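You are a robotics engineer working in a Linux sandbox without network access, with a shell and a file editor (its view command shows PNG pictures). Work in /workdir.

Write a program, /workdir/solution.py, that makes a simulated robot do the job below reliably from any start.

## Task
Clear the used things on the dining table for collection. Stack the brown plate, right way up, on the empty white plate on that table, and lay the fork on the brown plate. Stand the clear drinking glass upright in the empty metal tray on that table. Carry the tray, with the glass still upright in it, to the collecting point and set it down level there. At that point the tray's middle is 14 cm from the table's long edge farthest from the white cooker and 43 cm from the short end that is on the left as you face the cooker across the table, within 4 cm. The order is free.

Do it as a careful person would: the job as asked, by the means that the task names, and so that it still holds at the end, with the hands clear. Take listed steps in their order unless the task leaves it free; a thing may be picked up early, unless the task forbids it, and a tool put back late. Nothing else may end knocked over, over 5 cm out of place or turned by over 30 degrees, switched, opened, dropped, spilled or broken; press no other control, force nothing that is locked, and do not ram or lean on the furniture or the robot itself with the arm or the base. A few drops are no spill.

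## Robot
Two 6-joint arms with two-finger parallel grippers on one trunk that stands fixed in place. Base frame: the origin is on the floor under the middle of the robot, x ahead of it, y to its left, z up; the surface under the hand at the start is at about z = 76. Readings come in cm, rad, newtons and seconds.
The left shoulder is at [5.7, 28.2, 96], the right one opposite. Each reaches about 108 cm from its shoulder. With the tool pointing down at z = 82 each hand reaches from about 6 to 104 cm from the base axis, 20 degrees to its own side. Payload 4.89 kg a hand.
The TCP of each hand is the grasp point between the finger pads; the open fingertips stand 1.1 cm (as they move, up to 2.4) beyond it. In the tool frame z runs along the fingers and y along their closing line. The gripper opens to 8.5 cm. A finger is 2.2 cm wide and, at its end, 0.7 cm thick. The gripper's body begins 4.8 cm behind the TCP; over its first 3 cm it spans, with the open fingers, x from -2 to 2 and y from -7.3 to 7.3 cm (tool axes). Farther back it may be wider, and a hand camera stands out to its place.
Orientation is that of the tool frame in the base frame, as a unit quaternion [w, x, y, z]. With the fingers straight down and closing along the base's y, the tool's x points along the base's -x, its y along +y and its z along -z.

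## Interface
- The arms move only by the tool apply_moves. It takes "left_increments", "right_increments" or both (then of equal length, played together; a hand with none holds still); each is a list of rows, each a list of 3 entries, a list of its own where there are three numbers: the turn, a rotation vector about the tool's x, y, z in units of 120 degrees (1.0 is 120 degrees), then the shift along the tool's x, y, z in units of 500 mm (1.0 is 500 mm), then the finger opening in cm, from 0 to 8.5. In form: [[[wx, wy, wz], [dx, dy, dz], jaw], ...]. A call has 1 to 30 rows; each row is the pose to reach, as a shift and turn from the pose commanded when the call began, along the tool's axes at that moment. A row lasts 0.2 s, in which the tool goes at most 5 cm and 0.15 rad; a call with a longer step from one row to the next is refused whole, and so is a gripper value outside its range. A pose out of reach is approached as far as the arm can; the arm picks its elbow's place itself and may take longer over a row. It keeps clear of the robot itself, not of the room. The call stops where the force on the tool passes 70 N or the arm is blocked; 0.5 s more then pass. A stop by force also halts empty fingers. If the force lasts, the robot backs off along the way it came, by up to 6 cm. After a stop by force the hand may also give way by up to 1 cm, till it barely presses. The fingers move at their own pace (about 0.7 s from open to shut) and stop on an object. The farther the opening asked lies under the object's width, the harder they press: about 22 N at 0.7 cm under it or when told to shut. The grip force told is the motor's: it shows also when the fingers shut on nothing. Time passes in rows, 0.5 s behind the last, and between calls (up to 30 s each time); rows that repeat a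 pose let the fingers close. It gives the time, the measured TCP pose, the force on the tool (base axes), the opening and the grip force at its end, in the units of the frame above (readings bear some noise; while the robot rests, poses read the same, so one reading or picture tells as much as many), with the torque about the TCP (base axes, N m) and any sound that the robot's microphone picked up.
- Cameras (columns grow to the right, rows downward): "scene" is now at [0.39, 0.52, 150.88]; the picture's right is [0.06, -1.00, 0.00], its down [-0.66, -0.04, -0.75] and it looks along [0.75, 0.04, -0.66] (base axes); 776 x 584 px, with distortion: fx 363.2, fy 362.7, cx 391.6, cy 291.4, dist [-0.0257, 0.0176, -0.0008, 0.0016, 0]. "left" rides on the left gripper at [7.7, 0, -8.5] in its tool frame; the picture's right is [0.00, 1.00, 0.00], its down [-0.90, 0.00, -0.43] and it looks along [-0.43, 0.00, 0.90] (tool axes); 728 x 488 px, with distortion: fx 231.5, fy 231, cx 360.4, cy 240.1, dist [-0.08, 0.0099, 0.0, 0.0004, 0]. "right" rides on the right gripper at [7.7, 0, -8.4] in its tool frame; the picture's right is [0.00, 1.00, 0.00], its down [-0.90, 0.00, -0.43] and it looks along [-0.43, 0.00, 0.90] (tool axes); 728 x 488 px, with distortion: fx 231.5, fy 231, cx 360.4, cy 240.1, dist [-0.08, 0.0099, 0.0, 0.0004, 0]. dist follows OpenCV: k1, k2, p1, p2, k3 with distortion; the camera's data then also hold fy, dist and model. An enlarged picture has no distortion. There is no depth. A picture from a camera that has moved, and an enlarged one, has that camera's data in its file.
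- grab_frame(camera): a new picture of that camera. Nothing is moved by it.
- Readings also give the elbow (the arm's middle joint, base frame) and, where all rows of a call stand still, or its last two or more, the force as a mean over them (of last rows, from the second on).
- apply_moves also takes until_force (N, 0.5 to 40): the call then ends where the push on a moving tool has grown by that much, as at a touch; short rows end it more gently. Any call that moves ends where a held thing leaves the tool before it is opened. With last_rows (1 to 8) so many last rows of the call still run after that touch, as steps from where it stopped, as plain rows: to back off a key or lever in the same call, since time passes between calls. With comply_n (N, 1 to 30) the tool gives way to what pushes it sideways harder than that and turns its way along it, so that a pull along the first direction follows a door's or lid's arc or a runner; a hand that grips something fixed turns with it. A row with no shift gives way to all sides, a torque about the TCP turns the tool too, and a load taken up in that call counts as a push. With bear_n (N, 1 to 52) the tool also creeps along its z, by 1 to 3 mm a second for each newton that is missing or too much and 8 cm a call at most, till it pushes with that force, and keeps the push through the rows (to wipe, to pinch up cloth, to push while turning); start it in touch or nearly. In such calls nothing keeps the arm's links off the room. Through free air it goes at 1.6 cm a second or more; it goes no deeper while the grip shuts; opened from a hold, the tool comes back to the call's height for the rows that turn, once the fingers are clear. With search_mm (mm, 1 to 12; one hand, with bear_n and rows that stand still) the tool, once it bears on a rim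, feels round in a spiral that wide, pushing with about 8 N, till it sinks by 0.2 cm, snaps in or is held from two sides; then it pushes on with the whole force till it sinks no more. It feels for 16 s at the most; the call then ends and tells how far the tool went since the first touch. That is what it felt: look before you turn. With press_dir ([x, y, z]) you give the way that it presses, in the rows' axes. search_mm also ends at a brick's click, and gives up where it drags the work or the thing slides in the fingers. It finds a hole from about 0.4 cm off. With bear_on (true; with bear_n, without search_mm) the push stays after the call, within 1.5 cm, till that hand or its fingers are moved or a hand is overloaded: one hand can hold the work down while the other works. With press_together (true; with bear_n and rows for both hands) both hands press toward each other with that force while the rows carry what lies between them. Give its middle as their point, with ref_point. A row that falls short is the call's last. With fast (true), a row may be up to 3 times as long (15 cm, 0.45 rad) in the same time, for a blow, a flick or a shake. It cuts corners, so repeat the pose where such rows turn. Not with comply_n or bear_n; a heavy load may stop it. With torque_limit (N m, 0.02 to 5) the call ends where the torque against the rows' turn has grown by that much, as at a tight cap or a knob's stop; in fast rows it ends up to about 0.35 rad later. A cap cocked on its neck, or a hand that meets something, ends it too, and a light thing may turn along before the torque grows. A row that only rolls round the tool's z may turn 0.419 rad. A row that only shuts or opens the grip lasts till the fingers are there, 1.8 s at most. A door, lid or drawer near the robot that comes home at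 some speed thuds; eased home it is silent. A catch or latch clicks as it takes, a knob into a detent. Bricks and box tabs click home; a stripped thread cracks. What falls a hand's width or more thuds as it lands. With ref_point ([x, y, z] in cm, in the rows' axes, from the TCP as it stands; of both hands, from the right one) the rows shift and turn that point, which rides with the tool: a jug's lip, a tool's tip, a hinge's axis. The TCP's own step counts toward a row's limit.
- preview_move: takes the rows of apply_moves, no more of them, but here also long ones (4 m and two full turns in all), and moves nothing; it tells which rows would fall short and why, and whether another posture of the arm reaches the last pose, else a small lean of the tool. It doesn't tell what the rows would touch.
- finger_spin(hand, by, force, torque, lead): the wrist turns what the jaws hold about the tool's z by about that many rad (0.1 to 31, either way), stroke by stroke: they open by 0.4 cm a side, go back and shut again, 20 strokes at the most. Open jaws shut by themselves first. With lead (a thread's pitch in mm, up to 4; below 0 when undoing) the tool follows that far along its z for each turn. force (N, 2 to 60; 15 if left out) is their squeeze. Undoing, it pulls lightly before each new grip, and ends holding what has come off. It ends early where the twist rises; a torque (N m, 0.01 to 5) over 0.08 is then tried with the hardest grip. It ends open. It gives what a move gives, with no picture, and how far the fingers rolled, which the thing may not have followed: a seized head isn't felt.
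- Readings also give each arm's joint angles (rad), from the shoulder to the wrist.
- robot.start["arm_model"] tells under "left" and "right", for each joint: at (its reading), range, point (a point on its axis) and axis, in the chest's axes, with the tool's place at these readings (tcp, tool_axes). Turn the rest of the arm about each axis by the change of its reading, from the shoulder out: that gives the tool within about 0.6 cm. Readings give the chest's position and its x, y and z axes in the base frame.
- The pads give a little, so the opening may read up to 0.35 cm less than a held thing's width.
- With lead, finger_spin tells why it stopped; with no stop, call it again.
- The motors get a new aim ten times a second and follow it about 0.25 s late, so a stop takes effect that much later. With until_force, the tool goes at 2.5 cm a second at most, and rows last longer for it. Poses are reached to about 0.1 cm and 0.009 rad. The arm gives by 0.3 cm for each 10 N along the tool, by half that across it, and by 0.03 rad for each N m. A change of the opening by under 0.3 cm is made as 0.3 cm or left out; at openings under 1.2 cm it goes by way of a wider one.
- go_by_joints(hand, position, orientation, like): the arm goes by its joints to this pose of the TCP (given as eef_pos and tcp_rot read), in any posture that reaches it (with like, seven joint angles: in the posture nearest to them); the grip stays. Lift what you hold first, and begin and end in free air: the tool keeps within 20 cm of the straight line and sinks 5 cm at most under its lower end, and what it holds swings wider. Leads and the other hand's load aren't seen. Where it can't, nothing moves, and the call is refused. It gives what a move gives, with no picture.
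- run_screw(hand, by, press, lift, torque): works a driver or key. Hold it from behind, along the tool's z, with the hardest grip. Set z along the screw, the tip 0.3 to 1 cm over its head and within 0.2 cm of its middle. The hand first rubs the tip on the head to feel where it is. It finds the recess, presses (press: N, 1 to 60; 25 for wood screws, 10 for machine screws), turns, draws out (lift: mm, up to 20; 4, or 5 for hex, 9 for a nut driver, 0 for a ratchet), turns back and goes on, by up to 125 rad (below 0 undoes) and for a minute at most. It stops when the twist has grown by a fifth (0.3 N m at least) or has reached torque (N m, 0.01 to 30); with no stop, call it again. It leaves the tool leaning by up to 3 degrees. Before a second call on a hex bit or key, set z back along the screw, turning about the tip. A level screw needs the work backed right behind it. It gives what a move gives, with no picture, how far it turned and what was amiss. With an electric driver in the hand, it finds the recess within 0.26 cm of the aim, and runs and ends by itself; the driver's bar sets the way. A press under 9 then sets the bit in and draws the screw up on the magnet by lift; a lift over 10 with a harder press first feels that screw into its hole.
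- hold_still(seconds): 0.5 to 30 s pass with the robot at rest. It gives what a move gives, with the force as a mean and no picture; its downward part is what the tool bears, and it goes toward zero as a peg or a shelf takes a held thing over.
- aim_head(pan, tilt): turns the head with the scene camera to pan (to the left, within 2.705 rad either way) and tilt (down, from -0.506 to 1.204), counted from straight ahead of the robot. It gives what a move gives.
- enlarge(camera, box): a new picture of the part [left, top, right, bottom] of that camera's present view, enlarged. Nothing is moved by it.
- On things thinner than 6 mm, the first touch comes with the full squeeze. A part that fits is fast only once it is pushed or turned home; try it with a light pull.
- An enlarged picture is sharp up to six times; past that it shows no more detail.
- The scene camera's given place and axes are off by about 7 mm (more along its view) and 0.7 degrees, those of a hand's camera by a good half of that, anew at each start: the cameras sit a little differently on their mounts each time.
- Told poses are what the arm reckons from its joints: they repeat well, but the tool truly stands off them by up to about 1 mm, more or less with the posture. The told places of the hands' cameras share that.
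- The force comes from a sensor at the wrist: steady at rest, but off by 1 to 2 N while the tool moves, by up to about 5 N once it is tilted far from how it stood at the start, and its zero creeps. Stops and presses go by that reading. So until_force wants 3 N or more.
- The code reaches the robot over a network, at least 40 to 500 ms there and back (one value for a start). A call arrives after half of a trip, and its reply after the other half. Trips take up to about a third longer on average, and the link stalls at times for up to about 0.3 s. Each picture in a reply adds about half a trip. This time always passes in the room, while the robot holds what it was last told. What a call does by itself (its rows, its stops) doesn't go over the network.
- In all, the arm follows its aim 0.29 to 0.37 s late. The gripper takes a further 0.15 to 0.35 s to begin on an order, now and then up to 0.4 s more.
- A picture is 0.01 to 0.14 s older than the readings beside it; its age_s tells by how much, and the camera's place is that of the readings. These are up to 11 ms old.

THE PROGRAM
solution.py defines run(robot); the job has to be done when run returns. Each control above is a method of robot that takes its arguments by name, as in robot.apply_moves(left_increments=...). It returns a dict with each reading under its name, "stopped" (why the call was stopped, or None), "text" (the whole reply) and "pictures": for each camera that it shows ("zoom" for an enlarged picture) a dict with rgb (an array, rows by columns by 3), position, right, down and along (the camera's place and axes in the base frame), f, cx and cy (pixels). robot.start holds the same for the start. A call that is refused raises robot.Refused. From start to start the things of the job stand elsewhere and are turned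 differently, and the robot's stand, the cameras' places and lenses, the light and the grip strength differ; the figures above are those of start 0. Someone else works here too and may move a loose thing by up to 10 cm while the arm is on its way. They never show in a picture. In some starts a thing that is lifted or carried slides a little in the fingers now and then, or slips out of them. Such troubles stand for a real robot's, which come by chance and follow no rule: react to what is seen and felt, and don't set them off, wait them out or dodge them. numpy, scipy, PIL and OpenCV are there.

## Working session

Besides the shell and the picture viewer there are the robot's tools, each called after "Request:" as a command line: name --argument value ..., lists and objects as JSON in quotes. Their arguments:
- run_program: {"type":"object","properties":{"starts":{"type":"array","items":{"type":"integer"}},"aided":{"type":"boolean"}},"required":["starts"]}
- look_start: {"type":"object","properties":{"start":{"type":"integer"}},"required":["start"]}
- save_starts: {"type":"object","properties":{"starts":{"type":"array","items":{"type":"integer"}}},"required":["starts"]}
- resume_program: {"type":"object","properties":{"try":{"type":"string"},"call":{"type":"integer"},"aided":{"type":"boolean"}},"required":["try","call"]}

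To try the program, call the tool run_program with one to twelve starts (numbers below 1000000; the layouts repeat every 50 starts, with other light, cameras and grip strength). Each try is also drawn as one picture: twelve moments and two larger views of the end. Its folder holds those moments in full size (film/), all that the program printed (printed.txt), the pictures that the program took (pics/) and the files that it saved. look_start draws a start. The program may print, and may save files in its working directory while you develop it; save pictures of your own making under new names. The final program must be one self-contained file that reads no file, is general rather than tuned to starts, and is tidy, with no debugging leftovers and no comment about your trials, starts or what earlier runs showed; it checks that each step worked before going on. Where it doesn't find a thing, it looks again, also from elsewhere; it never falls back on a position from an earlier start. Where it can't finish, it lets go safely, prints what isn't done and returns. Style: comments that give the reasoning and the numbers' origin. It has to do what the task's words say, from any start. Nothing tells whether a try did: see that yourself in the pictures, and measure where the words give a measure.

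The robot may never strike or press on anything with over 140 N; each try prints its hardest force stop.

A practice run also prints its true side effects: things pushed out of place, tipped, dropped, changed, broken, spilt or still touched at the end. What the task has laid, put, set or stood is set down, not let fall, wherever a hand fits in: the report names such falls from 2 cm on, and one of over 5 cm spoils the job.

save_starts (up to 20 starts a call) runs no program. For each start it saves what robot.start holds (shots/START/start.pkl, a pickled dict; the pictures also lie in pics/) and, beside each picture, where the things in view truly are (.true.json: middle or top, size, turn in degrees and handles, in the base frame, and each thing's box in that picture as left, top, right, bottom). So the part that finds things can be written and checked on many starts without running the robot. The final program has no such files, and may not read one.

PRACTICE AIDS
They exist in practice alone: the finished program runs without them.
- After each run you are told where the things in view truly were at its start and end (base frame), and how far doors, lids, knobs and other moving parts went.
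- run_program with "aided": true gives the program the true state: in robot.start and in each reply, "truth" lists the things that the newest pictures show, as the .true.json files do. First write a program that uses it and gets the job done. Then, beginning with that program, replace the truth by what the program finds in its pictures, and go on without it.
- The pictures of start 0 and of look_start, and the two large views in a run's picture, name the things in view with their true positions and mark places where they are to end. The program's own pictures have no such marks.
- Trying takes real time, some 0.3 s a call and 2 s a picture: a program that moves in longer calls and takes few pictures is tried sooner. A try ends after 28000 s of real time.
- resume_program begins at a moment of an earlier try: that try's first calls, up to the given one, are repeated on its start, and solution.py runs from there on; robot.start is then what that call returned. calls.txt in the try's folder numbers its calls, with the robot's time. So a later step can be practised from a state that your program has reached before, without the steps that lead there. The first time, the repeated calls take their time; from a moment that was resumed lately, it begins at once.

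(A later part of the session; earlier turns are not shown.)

```bash
cd /workdir && cat src/c1_match.py
```

```text
# ---------------------------------------------------------------------------- finding things
# A picture is redrawn as seen from straight above at the height of a thing's rim. There the
# rim has its true size and shape whichever camera took it, so one pattern finds it.

CELL = 0.1                  # cm to a pixel of these top views
COARSE = 3                  # the search goes over every third pixel


def camera_pose(picture):
    pose = shift(*picture["position"])
    pose[:3, :3] = np.c_[picture["right"], picture["down"], picture["along"]]
    return pose


def pixels(picture, pose, points):
    ray = place(inv(pose), points)
    flat = np.clip(ray[..., :2] / np.maximum(ray[..., 2:], 0.01), -3, 3)
    k1, k2 = picture.get("dist", (0, 0))[:2]
    square = (flat ** 2).sum(-1, keepdims=True)
    focal = [picture["f"], picture.get("fy", picture["f"])]
    return flat * (1 + k1 * square + k2 * square ** 2) * focal + [picture["cx"], picture["cy"]]


def plane(centre, half, z, cell=CELL):
    xs, ys = (c + cell * np.arange(-round(h / cell), round(h / cell) + 1) for c, h in zip(centre, half))
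    return np.stack(np.broadcast_arrays(xs[:, None], ys[None, :], z), -1)


class View:
    """Pictures taken from one pose. The balls (x, y, z, radius) hide what lies behind them."""

    def __init__(self, pictures, pose, balls=()):
        self.pictures, self.pose, self.balls = pictures, pose, np.reshape(balls, (-1, 4))

    def top(self, points):
        """Colours at a grid of points, and which of them are in free view. Where pictures
        overlap they fade into each other, for each has its own exposure."""
        colour, weight, free = 0, 0, False
        centres, radii = self.balls[:, :3], self.balls[:, 3]
        depths = place(inv(self.pose), centres)[:, 2]
        for picture in self.pictures:
            rows, columns = picture["rgb"].shape[:2]
            mask = np.ones((rows, columns), np.uint8)
            for (u, v), radius, depth in zip(pixels(picture, self.pose, centres), radii, depths):
                if depth > radius + 1:
                    cv2.circle(mask, (int(u), int(v)), int((radius + 0.3) * picture["f"] / depth), 0, -1)
            at = pixels(picture, self.pose, points).astype(np.float32)
            inside = np.minimum(at, np.float32([columns, rows]) - at).min(-1).clip(1e-3)[..., None]
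            colour += inside * cv2.remap(picture["rgb"], at, None, cv2.INTER_LINEAR,
                                         borderMode=cv2.BORDER_REPLICATE)
            weight += inside
            free |= cv2.remap(mask, at, None, cv2.INTER_NEAREST) > 0
        return np.log(colour / weight + 12), free       # 12 grey levels drown the grain in the dark


class Change:
    """What differs between a view and an earlier one from the same pose."""

    def __init__(self, view, earlier):
        self.view, self.earlier, self.pose = view, earlier, view.pose

    def top(self, points):
        light, free = self.view.top(points)
        change = light - self.earlier.top(points)[0]
        return change - np.median(change, axis=(0, 1)), free    # the median is the exposure's share


def blur(image, cm):
    return cv2.GaussianBlur(image, (0, 0), cm / CELL)


def ramp(value, low, high):
    return np.clip((value - low) / (high - low), 0, 1)


def edges(light):
    """Cosine and sine of twice the direction across an edge, fading out for faint ones. Wood
    grain and wicker then cancel round a closed outline, and a faint rim counts like a bold one."""
    dx, dy = np.gradient(blur(light, 0.06), CELL, axis=(0, 1))
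    xx, yy, xy = (blur((a * b).mean(-1), 0.08) for a, b in ((dx, dx), (dy, dy), (dx, dy)))
    return np.dstack([xx - yy, 2 * xy]) / (xx + yy + 0.5 ** 2)[..., None]


def dent(image, width):
    """How far streaks up to that wide lie under their surroundings."""
    size = int(width / CELL) | 1
    disc = cv2.getStructuringElement(cv2.MORPH_ELLIPSE, (size, size))
    return cv2.morphologyEx(blur(image, 0.05), cv2.MORPH_BLACKHAT, disc)


def warmth(light):
    """Red over blue: about 1 for the wood, 0 for white and steel."""
    return light[..., 0] - light[..., 2]


def greenness(light):
    """Green over the mean of red and blue: about 0 for white and steel."""
    return light[..., 1] - (light[..., 0] + light[..., 2]) / 2


# The tones: each says from 0 to 1 how much a spot looks like a thing. They work on the logarithm
# of the light, so a colour is a difference that shade and exposure don't change.

def pale(light):
    return ramp(warmth(light), 0.6, 0.35)


def white(light):
    """Pale, not green, and bright: over 90 to 140 grey levels."""
    return pale(light) * ramp(light[..., 1], 4.6, 5.0) * ramp(greenness(light), 0.1, 0.04)


def glaze_line(light):
    """A fine dark line runs round the brown plate. The white plate has one too, so white counts
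    against it."""
    chalk = ramp(warmth(light), 0.4, 0.2) * ramp(light[..., 1], 4.6, 5.0)
    return ramp(dent(light[..., 0], 0.6), 0.02, 0.15) - 2.5 * chalk


def steel(light):
    """Pale and not green, at any brightness, for it mirrors the room."""
    return pale(light) * ramp(blur(greenness(light), 0.5), 0.08, 0.03)


def cloth(light):
    """The napkin's green and white checks, 3.5 cm from one to the next."""
    green_nearby = cv2.dilate(blur(greenness(light), 0.2), np.ones((31, 31)))
    return ramp(warmth(light), 0.35, 0.2) * ramp(green_nearby, 0.05, 0.1)


def metal_bar(light):
    """The fork is less red than both the wood and the brown plate, and mostly darker."""
    redness = blur(light[..., 0] - light[..., 1], 0.08)
    return 0.7 * ramp(dent(redness, 2.8), 0.02, 0.12) + 0.3 * ramp(dent(light[..., 0], 2.8), 0.1, 0.45)


def dark_line(light):
    """The rim of the glass bends the light away, and shows as a line under 0.7 cm wide."""
    return ramp(dent(light[..., 1], 0.7), 0.05, 0.45)


def haze(change):
    """Glass makes the wood behind it a little paler than it was."""
    return ramp(-blur(warmth(change), 0.15), 0.02, 0.12)


def brighter(light):
    """Than the 2 cm around it."""
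    return ramp(light[..., 1] - blur(light[..., 1], 2.0), -0.25, 0.25)


def stroke(points, edge=0.0, tone=0.0):
    """A line of a pattern as rows (x, y, direction across it, weight of an edge along it,
    weight of the thing's tone on it)."""
    dx, dy = np.gradient(points[:, :2], axis=0).T
    return np.c_[points[:, :2], np.arctan2(dx, -dy), np.tile([edge, tone], (len(points), 1)) / len(points)]


def ring(radius, **weights):
    return stroke(circle(radius, 0, 120), **weights)


def box(length, width, corner, grown, **weights):
    return stroke(rounded_box(length + 2 * grown, width + 2 * grown, max(corner + grown, 0.1), 0, 200), **weights)


def bar(start, end, **weights):
    return stroke(np.linspace(start, end, 40), **weights)


@dataclass(frozen=True)
class Pattern:
    height: float           # of the outline over the thing's foot
    tone: callable          # what sets the thing off from its surroundings, from 0 to 1
    turns: range            # the yaws to try; they span the thing's symmetry
    least: float            # about 0.6 of a clear view's score: less is not taken for the thing
    strokes: list


# Strokes of positive weight lie on the thing's lines; those of negative weight lie beside them,
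# so that clutter, which has edges everywhere, scores nothing.
ROUND = range(1)
RIM = [ring(10.3, edge=0.5), ring(11.0, edge=0.5)]
PATTERNS = {
    "white": Pattern(PLATE_H, white, ROUND, 0.7,
                     RIM + [ring(9.4, edge=-0.3), ring(11.9, edge=-0.3),
                            ring(5, tone=0.2), ring(10.7, tone=0.4), ring(11.6, tone=-0.4)]),
    # Its outer ring is wide, for when stacked the white plate's rim shows right beside it.
    "brown": Pattern(PLATE_H, glaze_line, ROUND, 0.42,
                     RIM + [ring(9.2, edge=-0.4), ring(12.6, edge=-0.2), ring(10.45, tone=0.4)]),
    # The tray's flange is 0.9 cm wide, centred on its nominal outline.
    "tray": Pattern(TRAY_H, steel, range(0, 180, 4), 0.62,
                    [box(TRAY_L, TRAY_W, 1.8, grown, edge=edge, tone=tone) for grown, edge, tone in
                     ((-1.2, -0.2, 0.1), (-0.45, 0.4, 0), (0, 0, 0.4), (0.45, 0.5, 0), (1.2, -0.3, -0.5))]),
    "napkin": Pattern(0.1, cloth, range(-45, 45, 3), 0.35,
                      [box(NAPKIN, NAPKIN, 0, grown, edge=edge, tone=tone) for grown, edge, tone in
                       ((-4, 0, 0.2), (-1, 0, 0.2), (-0.4, 0, 0.2), (0, 0.2, 0), (0.4, 0, -0.3), (1, 0, -0.3))]),
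    # The handle is 1.4 cm wide and ends at x = 0.5, the neck at 4; the head is 2.2 cm wide.
    "fork": Pattern(0.6, metal_bar, range(0, 360, 6), 0.68,
                    [bar((x0, side * y), (x1, side * y), edge=edge / 2, tone=tone / 2)
                     for side in (-1, 1) for x0, x1, y, edge, tone in
                     ((-8.8, 0.3, 0.3, 0, 0.4), (-8.8, 0.3, 0.7, 0.3, 0), (-8.8, 0.3, 1.4, -0.2, -0.4),
                      (1.0, 3.6, 0.15, 0.15, 0.15), (1.0, 3.6, 0.8, -0.1, -0.15),
                      (4.2, 5.2, 0.8, 0.05, 0.15), (4.2, 8.8, 1.9, -0.1, -0.2),
                      (5.4, 8.8, 0.3, 0.1, 0.05), (5.4, 8.8, 0.9, 0.1, 0.05))]
                    + [bar((x, -y), (x, y), edge=0.07) for x, y in ((-9.1, 0.5), (0.5, 0.6), (4.0, 1.0))]
                    + [bar((x, 0), (x * 1.15, 0), edge=-0.08, tone=-0.08) for x in (-9.8, 9.8)]),
    # The rim is a thin dark ring. It is round at this height only if the glass stands upright.
    "glass": Pattern(GLASS_H, dark_line, ROUND, 0.45,
                     [ring(3.2, edge=0.6, tone=0.6), ring(2.6, edge=-0.15, tone=-0.3),
                      ring(3.8, edge=-0.15, tone=-0.3)]),
    # The glass on its side is fainter than the wood's grain, so it is sought in a Change. Its
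    # strokes depend on the way it is seen: fallen_glass draws them.
    "fallen": Pattern(GLASS_R, haze, range(0, 360, 8), 0.45, []),
    # The table's top is brighter than the floor and the chairs. One edge alone scores 0.7.
    "corner": Pattern(0, brighter, range(-14, 15, 2), 0.9,
                      [bar((inward, -inward), end, edge=edge, tone=tone) for inward, edge, tone in
                       ((1.5, 0, 0.2), (0.5, 0, 0.3), (0, 0.2, 0), (-0.5, 0, -0.3), (-1.5, 0, -0.2))
                       for end in ((inward, -24), (18, -inward))]),
}


def fallen_glass(ray):
    """The strokes of a glass that lies, as seen along that ray: its two sides and its two ends."""
    def seen(points, **weights):
        points = place(FALLEN, points)
        return stroke(points - ray * (points[:, 2:] - GLASS_R) / ray[2], **weights)

    def end(z, grown=0.0):
        return circle(np.interp(z, *GLASS_WALL) + grown - 0.1, z, 80)

    x, y, along = ray @ FALLEN[:3, :3]
    near, far, outward = (GLASS_H, 0, 0.5) if along < 0 else (0, GLASS_H, -0.5)
    z = np.linspace(0, GLASS_H, 40)[:, None]
    across = np.array([-y, x, 0]) / np.hypot(x, y)
    sides = [seen(z * [0, 0, 1] + side * (np.interp(z, *GLASS_WALL) + grown) * across, edge=edge, tone=tone)
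             for side in (-1, 1) for grown, edge, tone in
             ((-1.5, 0, 0.15), (-0.5, 0, 0.15), (-0.1, 0.15, 0), (0.7, -0.15, -0.3))]
    return sides + [seen(end(near), edge=0.15), seen(end(near + outward, 0.6), edge=-0.1),
                    seen(end(far), edge=0.15)]


def find(name, view, frame, half, expected=None):
    """Search for a thing that stands in a box: frame is the box's middle, at the height of the
    thing's foot, and half its half extent. Gives (score, pose). A find where the thing was
    expected counts a fifth more."""
    pattern = PATTERNS[name]
    ray = place(frame, (0, 0, pattern.height)) - view.pose[:3, 3]

    def drawn(yaw):
        return np.vstack(pattern.strokes or fallen_glass(ray @ turn("z", yaw)[:3, :3]))

    reach = max(np.linalg.norm(drawn(yaw)[:, :2], axis=1).max() for yaw in pattern.turns)
    points = plane(frame[:2, 3], np.abs(frame[:2, :2]) @ half + reach, frame[2, 3] + pattern.height)
    light, free = view.top(points)
    fields = np.dstack([edges(light), pattern.tone(light), np.ones_like(free)]) * free[..., None]
    fields = np.ascontiguousarray(fields.transpose(2, 0, 1), np.float32)

    def laid(yaw):
        """The pattern's points when turned, and their weights on the four fields."""
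        strokes = drawn(yaw)
        across, edge, tone = 2 * (strokes[:, 2] + np.radians(yaw)), strokes[:, 3], strokes[:, 4]
        size = np.abs(edge) + np.abs(tone)
        return (strokes[:, :2] @ turn("z", yaw)[:2, :2].T,
                (edge * np.cos(across), edge * np.sin(across), tone, size / size.sum()))

    def score(sums):
        """Up to a quarter of a thing may be hidden at no loss."""
        return sum(sums[:3]) / np.maximum(sums[3], 0.75)

    def refine(x, y, yaw):
        def misfit(step):
            offsets, weights = laid(yaw + 8 * step[2])      # 8 degrees move a rim by about 1 cm
            at = ((offsets + (x, y) + step[:2] - points[0, 0, :2]) / CELL).T
            return -score([map_coordinates(f, at, order=1) @ w for f, w in zip(fields, weights)])

        fit = minimize(misfit, np.zeros(3), method="Nelder-Mead",
                       options=dict(initial_simplex=0.2 * np.eye(4, 3, -1), xatol=0.01, fatol=1e-3))
        pose = level(x + fit.x[0], y + fit.x[1], frame[2, 3], yaw + 8 * fit.x[2])
        pose = alike(name, pose, frame if expected is None else expected)
        return -fit.fun * (1.2 if expected is not None and moved(name, pose, expected) < 3 else 1), pose

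    cell = CELL * COARSE
    coarse = [cv2.blur(field, (COARSE, COARSE))[::COARSE, ::COARSE] for field in fields]
    middles = points[::COARSE, ::COARSE]
    bins = cell * (np.arange(-round(reach / cell) - 1, round(reach / cell) + 1) + 0.5)
    scores = []
    for yaw in pattern.turns:
        offsets, weights = laid(yaw)
        scores.append(score([cv2.filter2D(field, -1, np.histogram2d(*offsets.T, bins, weights=w)[0])
                             for field, w in zip(coarse, weights)]))
    scores = np.where((np.abs(place(inv(frame), middles)[..., :2]) <= half).all(-1), scores, -9)
    peaks = np.argwhere(scores == maximum_filter(scores, 7))
    peaks = peaks[np.argsort(-scores[tuple(peaks.T)])[:6]]
    return max((refine(*middles[i, j, :2], pattern.turns[k]) for k, i, j in peaks), key=lambda fit: fit[0])


def alike(name, pose, other):
    """Of the poses in which a symmetric thing looks the same, the one turned most like other."""
    period = {"fork": 360, "fallen": 360, "corner": 360, "tray": 180, "napkin": 90}.get(name, 0.01)
    return pose @ turn("z", period * round(yaw_of(inv(pose) @ other) / period))


def moved(name, pose, other):
    """How far the ends of a thing lie apart in two poses, seen from above."""
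    ends = [(-9, 0, 0), (9, 0, 0)]
    return np.linalg.norm((place(alike(name, pose, other), ends) - place(other, ends))[:, :2], axis=1).max()
```

```bash
cd /workdir && cat src/c2_eyes.py
```

```text
def standing_things(view, corner):
    """Points in what else stands on the table: the basket, the mug, the jug and the bowl, which
    are straw, red or blue. Each is given half again the height that its outline shows, since
    its pale top may not count to that, and 15 cm at most."""
    cell = 0.5
    points = plane(place(corner, (42, -65, 0)), (40, 63), TABLE_Z, cell)
    light, _ = view.top(points)
    smooth = cv2.GaussianBlur(light, (0, 0), 1.5)
    straw = (greenness(smooth) > np.median(greenness(smooth)) + 0.055) & (warmth(smooth) > 0.25)
    red = (greenness(light) < -0.15) & (light[..., 0] > 4.4)
    filled = np.zeros(points.shape[:2], np.uint8)
    for mask in (straw, red, warmth(light) < -0.25):
        mask = cv2.morphologyEx(mask.astype(np.uint8), cv2.MORPH_OPEN, np.ones((5, 5)))
        for outline in cv2.findContours(mask, cv2.RETR_EXTERNAL, cv2.CHAIN_APPROX_SIMPLE)[0]:
            if cv2.boundingRect(outline)[3] * cell > 8:     # what stands is drawn out; a stain is not
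                cv2.fillConvexPoly(filled, cv2.convexHull(outline), 1)
    camera, columns, found = view.pose[:3, 3], points[::2, ::2][filled[::2, ::2] > 0], []
    above = camera[2] - TABLE_Z
    for height in range(16):
        behind = camera + (columns - camera) * above / (above - height / 1.5)
        at = ((behind - points[0, 0])[:, :2] / cell).T
        columns = columns[map_coordinates(filled, at, order=0, mode="nearest") > 0]
        found.append(columns + [0, 0, height])
    return np.vstack(found)


def hiding(view, world, names):
    """The view with those things masked too."""
    points = [place(world[name], SURFACE[name]) for name in names if name in world]
    balls = [np.c_[p, np.full(len(p), 0.6)] for p in points]
    return View(view.pictures, view.pose, np.vstack([view.balls] + balls))


def locate(name, view, world, frame, half):
    """The pose of a thing that shows in that box or on what it belongs on; else None."""
    covers = {"white": ["brown"], "napkin": ["tray"], "fork": ["tray", "glass", "brown", "white"]}
    score, pose = find(name, hiding(view, world, covers.get(name, ())), frame, half, world.get(name))
    if name in RESTS_ON and RESTS_ON[name].below in world:
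        # Seen aslant, a raised thing also fits on the table a little farther off: a tie goes to this.
        rest = RESTS_ON[name]
        raised = find(name, view, world[rest.below] @ shift(z=rest.rise), rest.half, world.get(name))
        if raised[0] * 1.1 > score:
            score, pose = raised
    return pose if score > PATTERNS[name].least else None


def check_fallen(change, world, last):
    """For a glass that isn't where it last was: see if it lies within 24 cm of there."""
    fits = [find("fallen", change, shift(*last[:2, 3] + offset, TABLE_Z), (8, 8))
            for offset in product((-16, 0, 16), repeat=2)]
    score, pose = max(fits, key=lambda fit: fit[0])
    if "glass" in world:
        # An upright one was found. That is a mistake only if its rim is this one's mouth, facing
        # the camera; for an upright glass in turn looks like one that lies with its mouth away.
        rim, mouth = (place(inv(change.pose) @ p, (0, 0, GLASS_H)) for p in (world["glass"], pose @ FALLEN))
        if np.linalg.norm(mouth - rim * mouth[2] / rim[2]) > 2 or (inv(pose) @ change.pose)[0, 3] < 0:
            return
    if score > PATTERNS["fallen"].least:
        world["glass"] = pose @ FALLEN


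def mount_errors(sightings):
    """How each camera truly sits, from sightings (camera, its told pose, thing, point seen).
    All sightings of one thing should agree to 0.15 cm, while a mount is off by about 0.5 cm and
    0.5 degrees on each axis. A hand camera's error turns with the wrist, which gives it away."""
    cameras = ("scene", "left", "right")
    names = np.array([name for _, _, name, _ in sightings])

    def errors(values):
        return {camera: shift(*six[:3]) @ spin(np.radians(six[3:]))
                for camera, six in zip(cameras, values.reshape(3, 6))}

    def misfit(values):
        error, hits = errors(values), []
        for camera, told, _, point in sightings:
            pose = told @ error[camera]
            ray = pose[:3, :3] @ place(inv(told), point)
            hits.append((pose[:3, 3] + ray * (point[2] - pose[2, 3]) / ray[2])[:2])
        hits = np.array(hits)
        scatter = [hits[names == name] - hits[names == name].mean(0) for name in set(names)]
        return np.r_[np.vstack(scatter).ravel() / 0.15, values / 0.5]

    return errors(least_squares(misfit, np.zeros(18), loss="soft_l1", f_scale=1.5).x)


class Eyes:
    """The cameras. They fill in the world: a dict with the pose of each thing that has been
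    found, that of the table's near left "corner", and points in the "others" on the table."""

    # All that the arms can reach, in three boxes; the head camera enlarges each about 3 times.
    TILES = [(shift(73, y, TABLE_Z), (30, 23)) for y in (44, 0, -44)]
    REACH = (shift(72, 0, TABLE_Z), (27, 58))

    def __init__(self, link, arms):
        self.link, self.arms = link, {arm.side: arm for arm in arms}
        self.lens = dict(link.state["pictures"])
        self.mount = {side: inv(arm.pose) @ camera_pose(self.lens[side]) for side, arm in self.arms.items()}
        self.error = {camera: np.eye(4) for camera in self.lens}

    def view(self, camera, pictures):
        balls = np.vstack([arm.balls(arm.joints, arm.gap) for arm in self.arms.values()])
        return View(pictures, camera_pose(pictures[0]) @ self.error[camera], balls)

    def frame(self, camera):
        self.lens[camera] = self.link.call("grab_frame", camera=camera)["pictures"][camera]
        return self.view(camera, [self.lens[camera]])

    def zoom(self, camera, *boxes, height=5):
        """A view made of enlarged pictures of boxes (frame, half extent) of that height."""
        lens = self.lens[camera]
        told = self.arms[camera].pose @ self.mount[camera] if camera in self.arms else camera_pose(lens)
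        size = np.array(lens["rgb"].shape[1::-1])
        pictures = []
        for frame, (x, y) in boxes:
            at = pixels(lens, told, place(frame, list(product((-x, x), (-y, y), (0, height)))))
            edges_px = np.r_[np.clip(at.min(0), 0, size - 60), np.clip(at.max(0), 60, size)]
            reply = self.link.call("enlarge", camera=camera, box=edges_px.astype(int).tolist())
            pictures.append(reply["pictures"]["zoom"])
        return self.view(camera, pictures)

    def calibrate(self, hand_views):
        """Uncorrected, the cameras misplace things by up to 3 cm (head) and 1 cm (hands), which is
        more than a grip allows. The things themselves serve as marks to correct them by."""
        self.frame("scene")
        head, world, sightings = self.zoom("scene", *self.TILES), {}, []
        for name in THINGS:
            pattern = PATTERNS[name]
            covered = hiding(head, world, list(world) if name in ("white", "fork") else ())
            world[name] = find(name, covered, *self.REACH)[1]
            sightings.append(("scene", head.pose, name, place(world[name], (0, 0, pattern.height))))
            for camera, view in hand_views:
                if apart(world[name], view.pose) < 36:      # seen within 45 degrees of the vertical
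                    score, pose = find(name, view, world[name], (4, 4))
                    if score > pattern.least:
                        sightings.append((camera, view.pose, name, place(pose, (0, 0, pattern.height))))
        self.error = mount_errors(sightings)

    def corner(self, camera):
        """The robot stands at the long edge that is farthest from the cooker and faces it, so the
        collecting point is measured from the near left corner. A hand camera sees that from
        above; the head would take the table's front face for a part of its top."""
        below = shift(*self.arms[camera].pose[:2, 3], TABLE_Z) @ shift(-8, 16)
        score, pose = find("corner", self.zoom(camera, (below @ shift(8, -4), (20, 22))), below, (16, 20))
        return pose if score > PATTERNS["corner"].least else None

    def survey(self, world):
        """Bring the world up to date from the head camera; what it doesn't show is dropped."""
        world["others"] = standing_things(self.frame("scene"), world["corner"])
        view = self.zoom("scene", *self.TILES)
        stacked = "brown" in world and "white" in world and apart(world["brown"], world["white"]) < 5
        for name in (*THINGS, "napkin"):
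            pose = locate(name, view, world, *tabletop(world))
            if pose is not None:
                world[name] = pose
            elif name != "white" or not stacked:
                world.pop(name, None)
            elif "brown" in world and apart(world["brown"], world["white"]) > 5:
                world["white"] = shift(*world["brown"][:2, 3], TABLE_Z)     # moved, and still under it
        return view

    def search(self, hand, world):
        """Add what a hand's camera shows below it of the things that the world lacks."""
        missing = [name for name in THINGS if name not in world]
        view = self.frame(hand) if missing else None
        for name in missing:
            pose = locate(name, view, world, shift(73, self.arms[hand].pose[1, 3], TABLE_Z), (23, 30))
            if pose is not None:
                world[name] = pose

    def close(self, name, world, hand=None):
        """Look at one thing with the head camera, or with that of a hand near it. Gives its pose,
        or None. The box is 11 cm wide to each side, for the thing may have been moved by 10. A
        large thing shows best to the head; the hand sees it at a glancing angle or in part."""
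        frame = shift(*world[name][:2, 3], TABLE_Z)
        size = {"glass": 8, "tray": 26}.get(name, 21)
        for camera in filter(None, (hand, "scene") if name in SMALL else ("scene", hand)):
            view = self.zoom(camera, (frame, (size, size)), height=PATTERNS[name].height + 1)
            pose = locate(name, view, world, frame, (11, 11))
            if pose is not None:
                return pose
        return None

    def shifted_plate(self, expected):
        """How far the head camera sees the plate in the hand from where it should be."""
        frame = shift(*expected[:3, 3])
        score, pose = find("brown", self.zoom("scene", (frame, (16, 16))), frame, (4, 4), expected)
        return (pose - frame)[:3, 3] * (score > PATTERNS["brown"].least)

    def sunk_glass(self, hand, expected):
        """How far the glass in that hand has slid down. Its side next to the hand's camera is
        unrolled, and there the rim is a straight dark line. The measure is good to about 0.5 cm,
        and after 4 cm the glass would be past the fingertips."""
        view = self.frame(hand)
        x, y, _ = place(inv(expected), view.pose[:3, 3])
        angles = np.arctan2(y, x) + np.arange(-3.5, 3.5, CELL) / GLASS_R
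        drops = np.arange(-0.6, 4.4, CELL)
        side = np.broadcast_arrays(GLASS_R * np.cos(angles), GLASS_R * np.sin(angles), GLASS_H - drops[:, None])
        light, free = view.top(place(expected, np.stack(side, -1)))
        lines = ((dark_line(light) + edges(light)[..., 0]) * free).sum(1) / np.maximum(free.sum(1), 1)
        drop = drops[np.argmax(lines)]
        return drop if drop > 0.6 and lines.max() > 0.9 else 0.0      # a clear rim gives 1.3 or more


def tabletop(world):
    """The box of the table's top that the arms can reach."""
    return world["corner"] @ shift(29, -65), (27, 60)
```

```bash
cd /workdir && cat src/d_plan.py
```

```text
# ---------------------------------------------------------------------------- planning

@dataclass(frozen=True)
class Handling:
    jaw: float          # opening on the way in and out: the thing's width and about 1 cm a side
    held: tuple         # openings between which the fingers have the thing
    standoff: float     # the last look is taken from this far back along the fingers
    lift: float         # carrying height: clear of the table, yet low enough for a slip to be harmless


HANDLING = {
    "glass": Handling(OPEN, (5.9, 7.1), 5.5, 2.0),
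    "brown": Handling(2.2, (0.2, 1.1), 4.0, 2.0),
    "fork": Handling(3.0, (0.3, 2.4), 4.0, 2.5),
    "tray": Handling(3.2, (0.18, 1.1), 5.0, 3.0),
    "pin": Handling(0.0, (), 1.0, 0.0),         # shut fingers hold the napkin down; open ones would buckle
    "napkin": Handling(4.0, (), 1.0, 0.0),      # two fingertips apart can slide it and turn it
}
HOVER = 7.0             # the hand comes and goes this much above the place of the last look
RIM_SLOPE = 24.0        # of a plate's rim; a pinched plate lines up with the pads
RIM_GRIP = 32.0         # the flattest slant at which the gripper's knuckles clear the table


@dataclass
class Plan:
    name: str
    arm: Arm
    grip: np.ndarray            # TCP in the thing's frame as the fingers shut, and as they open
    hold: np.ndarray            # TCP in the thing's frame while it is carried
    goal: np.ndarray            # the thing's pose at the end
    lift: float                 # how high over the table it is carried
    hook: np.ndarray = None     # the napkin's corner, if that stays under the thing meanwhile
    pin: tuple = None           # (the other arm, its TCP) if that holds the napkin down meanwhile

    @property
    def held(self):
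        """Whether the thing is still in the hand: after a slip the fingers close further."""
        return self.arm.holding and self.arm.gap >= HANDLING[self.name].held[0]

    @property
    def below(self):
        """What the thing is set down on; None for the table."""
        raised = upright(self.goal) and self.goal[2, 3] > TABLE_Z + 0.1
        return RESTS_ON[self.name].below if raised else None

    @property
    def release(self):
        """Where the TCP lets go. Over the white plate it stays higher, for the lower finger lies
        between the two rims: it is 0.7 cm thick, slanted, and should not drag the white plate."""
        return shift(z=1.3 if self.below == "white" else 0) @ self.goal @ self.grip


def rim_grip(heading, slant):
    """One finger over and one under a plate's rim, their tips 2.3 cm in from its edge."""
    return (turn("z", heading) @ shift(-PLATE_R + 0.1, 0, PLATE_H - 0.1) @ leaning(90 - slant)
            @ turn("z", -90) @ shift(y=-0.3))


def wall_grips(heading, along=0.0):
    """Astride the tray's wall that lies that way from its middle; the wall flares by 8 degrees.
    Leaning the hand along the wall lengthens the arm's reach."""
    half = (TRAY_W if heading % 180 else TRAY_L) / 2
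    for flip, lean in product((90, -90), (0, 15, -15, 30, -30, 42, -42)):
        yield abs(lean) / 10, (turn("z", heading) @ shift(half - 0.3, along, TRAY_H - 0.8) @ leaning(-8)
                               @ turn("z", flip) @ turn("y", lean))


def grips(name):
    """The ways to take a thing: (cost, TCP in the thing's frame at the grasp, and once held)."""
    if name == "glass":
        # By the straight band under its rim. Leaning the hand lengthens the arm's reach, and lets
        # it stand up a glass that lies. With 85 degrees it takes that from straight above.
        for heading, lean in product(range(0, 360, 15), (15, 30, 45, 85, -85)):
            grip = turn("z", heading) @ shift(z=GLASS_H - 1.9) @ leaning(lean)
            yield (lean / 30 if abs(lean) < 60 else 10), grip, grip
    elif name == "brown":
        for heading in range(0, 360, 10):
            yield 0.0, rim_grip(heading, RIM_GRIP), rim_grip(heading, RIM_SLOPE)
    elif name == "fork":
        # By the handle near the balance point, the lowest fingertip corner 2 mm over the table.
        jaw = HANDLING[name].jaw
        for along, flip, lean, roll in product((-2, -4.5), (0, 180), (0, 12, -12, 24), (0, 8, -8)):
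            rise = 0.2 + np.sin(np.radians([abs(lean), abs(roll)])) @ [1.1, jaw / 2 + 0.7]
            grip = (shift(along, 0, rise) @ turn("z", flip) @ turn("x", roll) @ leaning(lean)
                    @ shift(z=-fingertip(jaw)))
            yield abs(lean) / 20 + abs(roll) / 5 + abs(along + 2) / 2, grip, grip
    else:
        # The middle of a long wall has the least leverage.
        for heading in (90, 270, 0, 180):
            for cost, grip in wall_grips(heading):
                yield cost + (0 if heading % 180 else 4), grip, grip


def collecting_point(world):
    return world["corner"] @ shift(FROM_LONG_EDGE, -FROM_LEFT_END)


def goals(name, world):
    """The poses in which a thing is where the task wants it, as (cost, pose)."""
    if name == "tray":
        # Lengthwise along the edge it is wholly on the table and clear of the plates.
        return [(0.0, collecting_point(world) @ turn("z", yaw)) for yaw in (90, -90)]
    rest = RESTS_ON[name]
    middle = shift(*place(world[rest.below], (0, 0, rest.rise)))
    return [(0.0, middle @ turn("z", yaw)) for yaw in range(0, 360, 15)]


def stopovers(name, world):
    """Free places on the table within both arms' reach, for a thing that is in the way or that no
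    one arm can bring to its goal. Near ones on the left are farthest from the tray's way."""
    if upright(world[name]):
        room, places = 4.5, [((x - y) / 5, world["corner"] @ level(x, y, 0, yaw)) for x, y, yaw in
                             product((14, 22, 30), range(-76, -50, 8), range(0, 360, 30))]
        places = [(cost, pose) for cost, pose in places if apart(pose, world[name]) > 5]
    else:
        # A glass that lies is only turned round: it is stood up from the side of its mouth.
        middle = (world[name] @ inv(FALLEN))[:3, 3]
        room, places = 1.5, [(abs(yaw - 180) / 15, level(*middle, yaw) @ FALLEN) for yaw in range(90, 271, 30)]
    taken = Obstacles(world, without=load_of(name, world))
    return [(cost, pose) for cost, pose in places if taken.distance(place(pose, SURFACE[name])) > room]


def rests(name, world):
    """Whether a thing lies on what it belongs on, well in the middle or not."""
    rest = RESTS_ON[name]
    return (name in world and rest.below in world and upright(world[name])
            and (np.abs((inv(world[rest.below]) @ world[name])[:2, 3]) < rest.half).all())


def load_of(name, world):
    """The thing and what rides on it."""
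    return [name] + [k for k, rest in RESTS_ON.items() if rest.below == name and rests(k, world)]


class Obstacles:
    """All that stands on the table, but for the things named."""

    def __init__(self, world, without=()):
        points = [place(world[name], SURFACE[name]) for name in SURFACE
                  if name in world and name not in without]
        self.tree = cKDTree(np.vstack(points + [world["others"]]))

    def distance(self, points):
        return min(self.tree.query(points, distance_upper_bound=8)[0].min(), 8)

    def room(self, arm, q, jaw):
        """Least distance of the arm from them; 0 if it would dip into the table."""
        balls = arm.balls(q, jaw)
        if (balls[:, 2] - balls[:, 3] - 0.25 * np.maximum(balls[:, 3] - 1, 0)).min() < TABLE_Z - 0.1:
            return 0.0
        return min((self.tree.query(balls[:, :3], distance_upper_bound=12)[0] - balls[:, 3]).min(), 5)


def backed_off(name, tcp):
    """The pose of the last look and the one above it, for a grasp at tcp."""
    near = tcp @ shift(z=-HANDLING[name].standoff)
    return near, shift(z=HOVER) @ near


def strain(arm, name, tcp, obstacles):
    """Cost of working at tcp: for little room, a stretched arm or a twisted wrist."""
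    postures = [arm.solve(pose) for pose in (tcp, *backed_off(name, tcp))]
    if any(q is None for q in postures) or np.ptp(postures, axis=0).max() > 1.5:
        return np.inf
    room = min(obstacles.room(arm, q, HANDLING[name].jaw) for q in postures[:2])
    if room < 0.3:
        return np.inf
    q = postures[0]
    return (2 / room + 4 * max(0.7 - q[2], 0) + 4 * max(q[2] - 2.4, 0) + 2 * max(q[3] - 3.7, 0)
            + 4 * max(q[0] - 0.6, 0) + 0.1 * q[5] ** 2 + 0.3 * (q[4] - np.pi / 2) ** 2)


def route(plan, world):
    """The lowest way to over the goal on which the load clears everything by 1.5 cm. Gives
    (cost, the thing's poses); the poses are None if there is no way."""
    name, start, goal = plan.name, world[plan.name], plan.goal
    load = load_of(name, world)
    body = np.vstack([place(inv(world[name]) @ world[k], SURFACE[k]) for k in load])[::2]
    # What stands right beside the start or the goal (the mug's handle, by the white plate) is
    # passed closely whatever the height, so it gives no reason to carry higher.
    ends = cKDTree(np.vstack([place(start, body), place(goal, body)])[:, :2])
    others = world["others"][ends.query(world["others"][:, :2])[0] > 2.0]
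    obstacles = Obstacles({**world, "others": others}, without=load)
    share = np.linspace(0, 1, int(max(apart(start, goal) / 2, 12)))
    across = np.cross([0, 0, 1], goal[:3, 3] - start[:3, 3]) / max(apart(start, goal), 10)
    found = []
    # Straight or in a bow to either side, turning all the way or only on a part of it. A hooked
    # tray turns about the hook, early if it can; else its walls and floor would drag that aside.
    bows, turning = (0, 6, -6, 12, -12), ((0, 1), (0.25, 0.75), (0, 0.5))
    if plan.hook is not None:
        bows, turning = (0,), ((0, 0.4), (0, 1), (0.5, 1))
    for bow, (begin, end) in product(bows, turning):
        if found and min(f[0] for f in found) <= plan.lift + abs(bow) / 12:
            break
        poses, heights = [], []
        for s in share:
            pose = blend(start, goal, np.clip((s - begin) / (end - begin), 0, 1))
            if plan.hook is None:
                pose[:3, 3] = blend(start, goal, s)[:3, 3] + across * bow * np.sin(np.pi * s)
            else:
                under = blend(inv(start) @ plan.hook, inv(goal) @ plan.hook, s)[:3, 3]
                pose[:3, 3] = plan.hook[:3, 3] - pose[:3, :3] @ under
            points = place(pose, body)
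            rise = TABLE_Z + plan.lift - points[:, 2].min()
            while obstacles.distance(points + [0, 0, rise]) < 1.5 and rise < 25:
                rise += 0.25
            poses.append(pose)
            heights.append(rise)
        # Climb ahead of an obstacle and come down after it, not at it.
        heights = uniform_filter1d(maximum_filter1d(heights, 5), 3)
        path = [shift(z=h) @ pose for pose, h in zip(poses, heights)]
        postures = [plan.arm.solve(pose @ plan.hold) for pose in path]
        if any(q is None for q in postures) or np.abs(np.diff(postures, axis=0)).max() > 0.8:
            continue
        if min(obstacles.room(plan.arm, q, HANDLING[name].held[1]) for q in postures) > 0.5:
            found.append(((heights.max() + heights.mean()) / 2 + abs(bow) / 12, path))
    return cheapest(found)


def make_plan(name, world, arms, ends, failed, ceiling, hook=None):
    """The cheapest choice of arm, grip and one of the ends (cost, pose) that has a route no higher
    over the table than the ceiling; or None. A grasp like a failed one is the last choice."""
    thing, load = world[name], load_of(name, world)
    lift = HANDLING[name].lift if hook is None else 1.2     # the hook is to stay on the table
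    obstacles, at_goal = Obstacles(world, without=[name]), Obstacles(world, without=load)
    if name == "tray":
        ends = [(cost, pose) for cost, pose in ends if at_goal.distance(place(pose, SURFACE[name])) > 0.5]
    elif name != "glass" and ends and ends[0][1][2, 3] > TABLE_Z + 0.1:
        at_goal = Obstacles(world, without=["fork", "brown", "white"])      # fingers come close to these
    picks = [(cost + strain(arm, name, thing @ grip, obstacles)
              + 6 * sum(np.abs(thing @ grip - tcp).max() < 1.5 for tcp in failed), arm, grip, hold)
             for arm in arms for cost, grip, hold in grips(name)]
    options = []
    for pick_cost, arm, grip, hold in sorted((p for p in picks if np.isfinite(p[0])), key=lambda p: p[0]):
        if len(options) >= 30 and pick_cost > min(o[0] for o in options):
            break
        plans = [Plan(name, arm, grip, hold, goal, lift, hook) for _, goal in ends]
        costs = [pick_cost + cost + 0.4 * np.linalg.norm(rotvec(inv(thing) @ goal))
                 + strain(arm, name, plan.release, at_goal) for (cost, goal), plan in zip(ends, plans)]
        options += [(costs[k], plans[k]) for k in np.argsort(costs)[:2] if np.isfinite(costs[k])]
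    routed = []
    for cost, plan in sorted(options, key=lambda o: o[0])[:40]:
        way_cost, way = route(plan, world)
        if way and max(pose[2, 3] for pose in way) < TABLE_Z + ceiling:
            routed.append((cost + way_cost, plan))
        if len(routed) >= 4:
            break
    return cheapest(routed)[1]


def cheapest(options):
    """Of (cost, choice) pairs; the choice is None if none has a finite cost."""
    return min([(np.inf, None), *options], key=lambda option: option[0])


# ---------------------------------------------------------------------------- the napkin
# A corner of the napkin that is turned up under the tray hooks into it, and the tray would tow
# the napkin along. So the empty tray is first shifted till the corner is just inside its rim.
# Then one hand holds the napkin down behind the corner while the other pulls the tray off it.

def caught_corner(world):
    """A corner of the napkin under the tray, as a pose whose x runs out along the diagonal; or
    None. The two that first pointed at the table's edge are left alone: a pull has no room there."""
    if "napkin" in world and "tray" in world:
        for yaw in (45, -45):
            corner = world["napkin"] @ turn("z", yaw) @ shift(NAPKIN / np.sqrt(2))
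            x, y = np.abs((inv(world["tray"]) @ corner)[:2, 3])
            if x < TRAY_L / 2 + 0.5 and y < TRAY_W / 2 + 0.5:
                return corner
    return None


def press_options(arms, name, spot, obstacles):
    """The ways to stand the fingertips on a spot, closing along its x: (cost, (arm, TCP))."""
    for arm, flip in product(arms, (90, -90)):
        tcp = spot @ shift(z=fingertip(HANDLING[name].jaw)) @ turn("z", flip) @ DOWN
        yield strain(arm, name, shift(z=0.3) @ tcp, obstacles), (arm, tcp)


def make_pull(world, arms, corner):
    """(cost, plan) for pulling the tray off the corner from where it stands. The pull has to run
    within 30 degrees of the napkin's diagonal, or the cloth swings round under the finger."""
    tray, options = world["tray"], []
    for heading in (0, 90, 180, 270):
        half, across = (TRAY_W / 2, TRAY_L / 2) if heading % 180 else (TRAY_L / 2, TRAY_W / 2)
        way = tray @ turn("z", heading)
        local = inv(way) @ corner
        depth, along, askew = half + local[0, 3], local[1, 3], abs(yaw_of(local))
        if depth > 4.0 or abs(along) > across - 4.5 or askew > 30:
            continue
        # The cloth gives by up to 4 cm before the corner comes out; 7 cm leave it in the open.
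        goal = way @ shift(depth + 7) @ turn("z", -heading)
        around, with_tray = Obstacles(world, without=["tray"]), Obstacles(world)
        room = min(around.distance(place(pose, SURFACE["tray"])) for pose in (blend(tray, goal, 0.5), goal))
        # The finger stands as near the tray as the gripper's knuckles allow.
        pin_cost, pin = cheapest(press_options(arms, "pin", way @ shift(-half - 4.8, along), with_tray))
        if room < 1.2 or pin is None:
            continue
        arm = next(arm for arm in arms if arm is not pin[0])
        for cost, grip in wall_grips(heading, along):
            cost += strain(arm, "tray", tray @ grip, around)
            if np.isfinite(cost):
                cost += strain(arm, "tray", goal @ grip, around) + pin_cost + 3 / room + askew / 8 + abs(along) / 6
                options.append((cost, Plan("tray", arm, grip, grip, goal, 0.3, pin=pin)))
    return cheapest(options)


def trailing(way):
    """The poses of the tray in which the origin of way lies 1.2 cm inside the rim on its side of -x."""
    return ([way @ level(TRAY_W / 2 - 1.2, along, 0, 90) for along in (0, 3, -3, 6, -6)]
            + [way @ level(TRAY_L / 2 - 1.2, along, 0, 0) for along in (0, 2, -2)])


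def seats(world, arms, corner):
    """The ten best poses of the tray from which it can be pulled off: (cost, pose). They keep
    a margin to make_pull's limits, as the corner may shift on the way."""
    found = [(make_pull({**world, "tray": pose}, arms, corner)[0], pose)
             for askew in np.linspace(-26, 26, 9) for pose in trailing(corner @ turn("z", askew))]
    return [seat for seat in sorted(found, key=lambda seat: seat[0])[:10] if np.isfinite(seat[0])]


def tows(corner):
    """For a corner that is too far out for a pull: the poses in which the tray has towed it
    8 cm towards the middle of the table, where both arms reach."""
    x, y, z = corner[:3, 3]
    way = level(x, y, z, np.degrees(np.arctan2(-y, 66 - x))) @ shift(8)
    return [(apart(pose, way) / 3, pose) for pose in trailing(way)]


def nudges(world):
    """For a tray that hems the fork in: its poses 5 cm off that leave the fingers the 4 cm they
    need, with its middle still well inside the table's edge. The more room, the better."""
    fork = cKDTree(place(world["fork"], SURFACE["fork"]))
    poses = [world["tray"] @ shift(*offset) for offset in [(0, 0, 0), *circle(5, 0, 12)]]
    rooms = [fork.query(place(pose, SURFACE["tray"]))[0].min() for pose in poses]
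    return [(-room, pose) for room, pose in zip(rooms, poses)
            if rooms[0] < 4 < room and (inv(world["corner"]) @ pose)[0, 3] > 11]


def make_slide(world, arms):
    """The plan for sliding the napkin back to its place, by its middle; or None."""
    napkin = world["napkin"]
    press = cheapest(press_options(arms, "napkin", napkin, Obstacles(world)))[1]
    if press is None:
        return None
    grip = inv(napkin) @ press[1]
    return Plan("napkin", press[0], grip, grip, alike("napkin", world["napkin's place"], napkin), 0.0)
```

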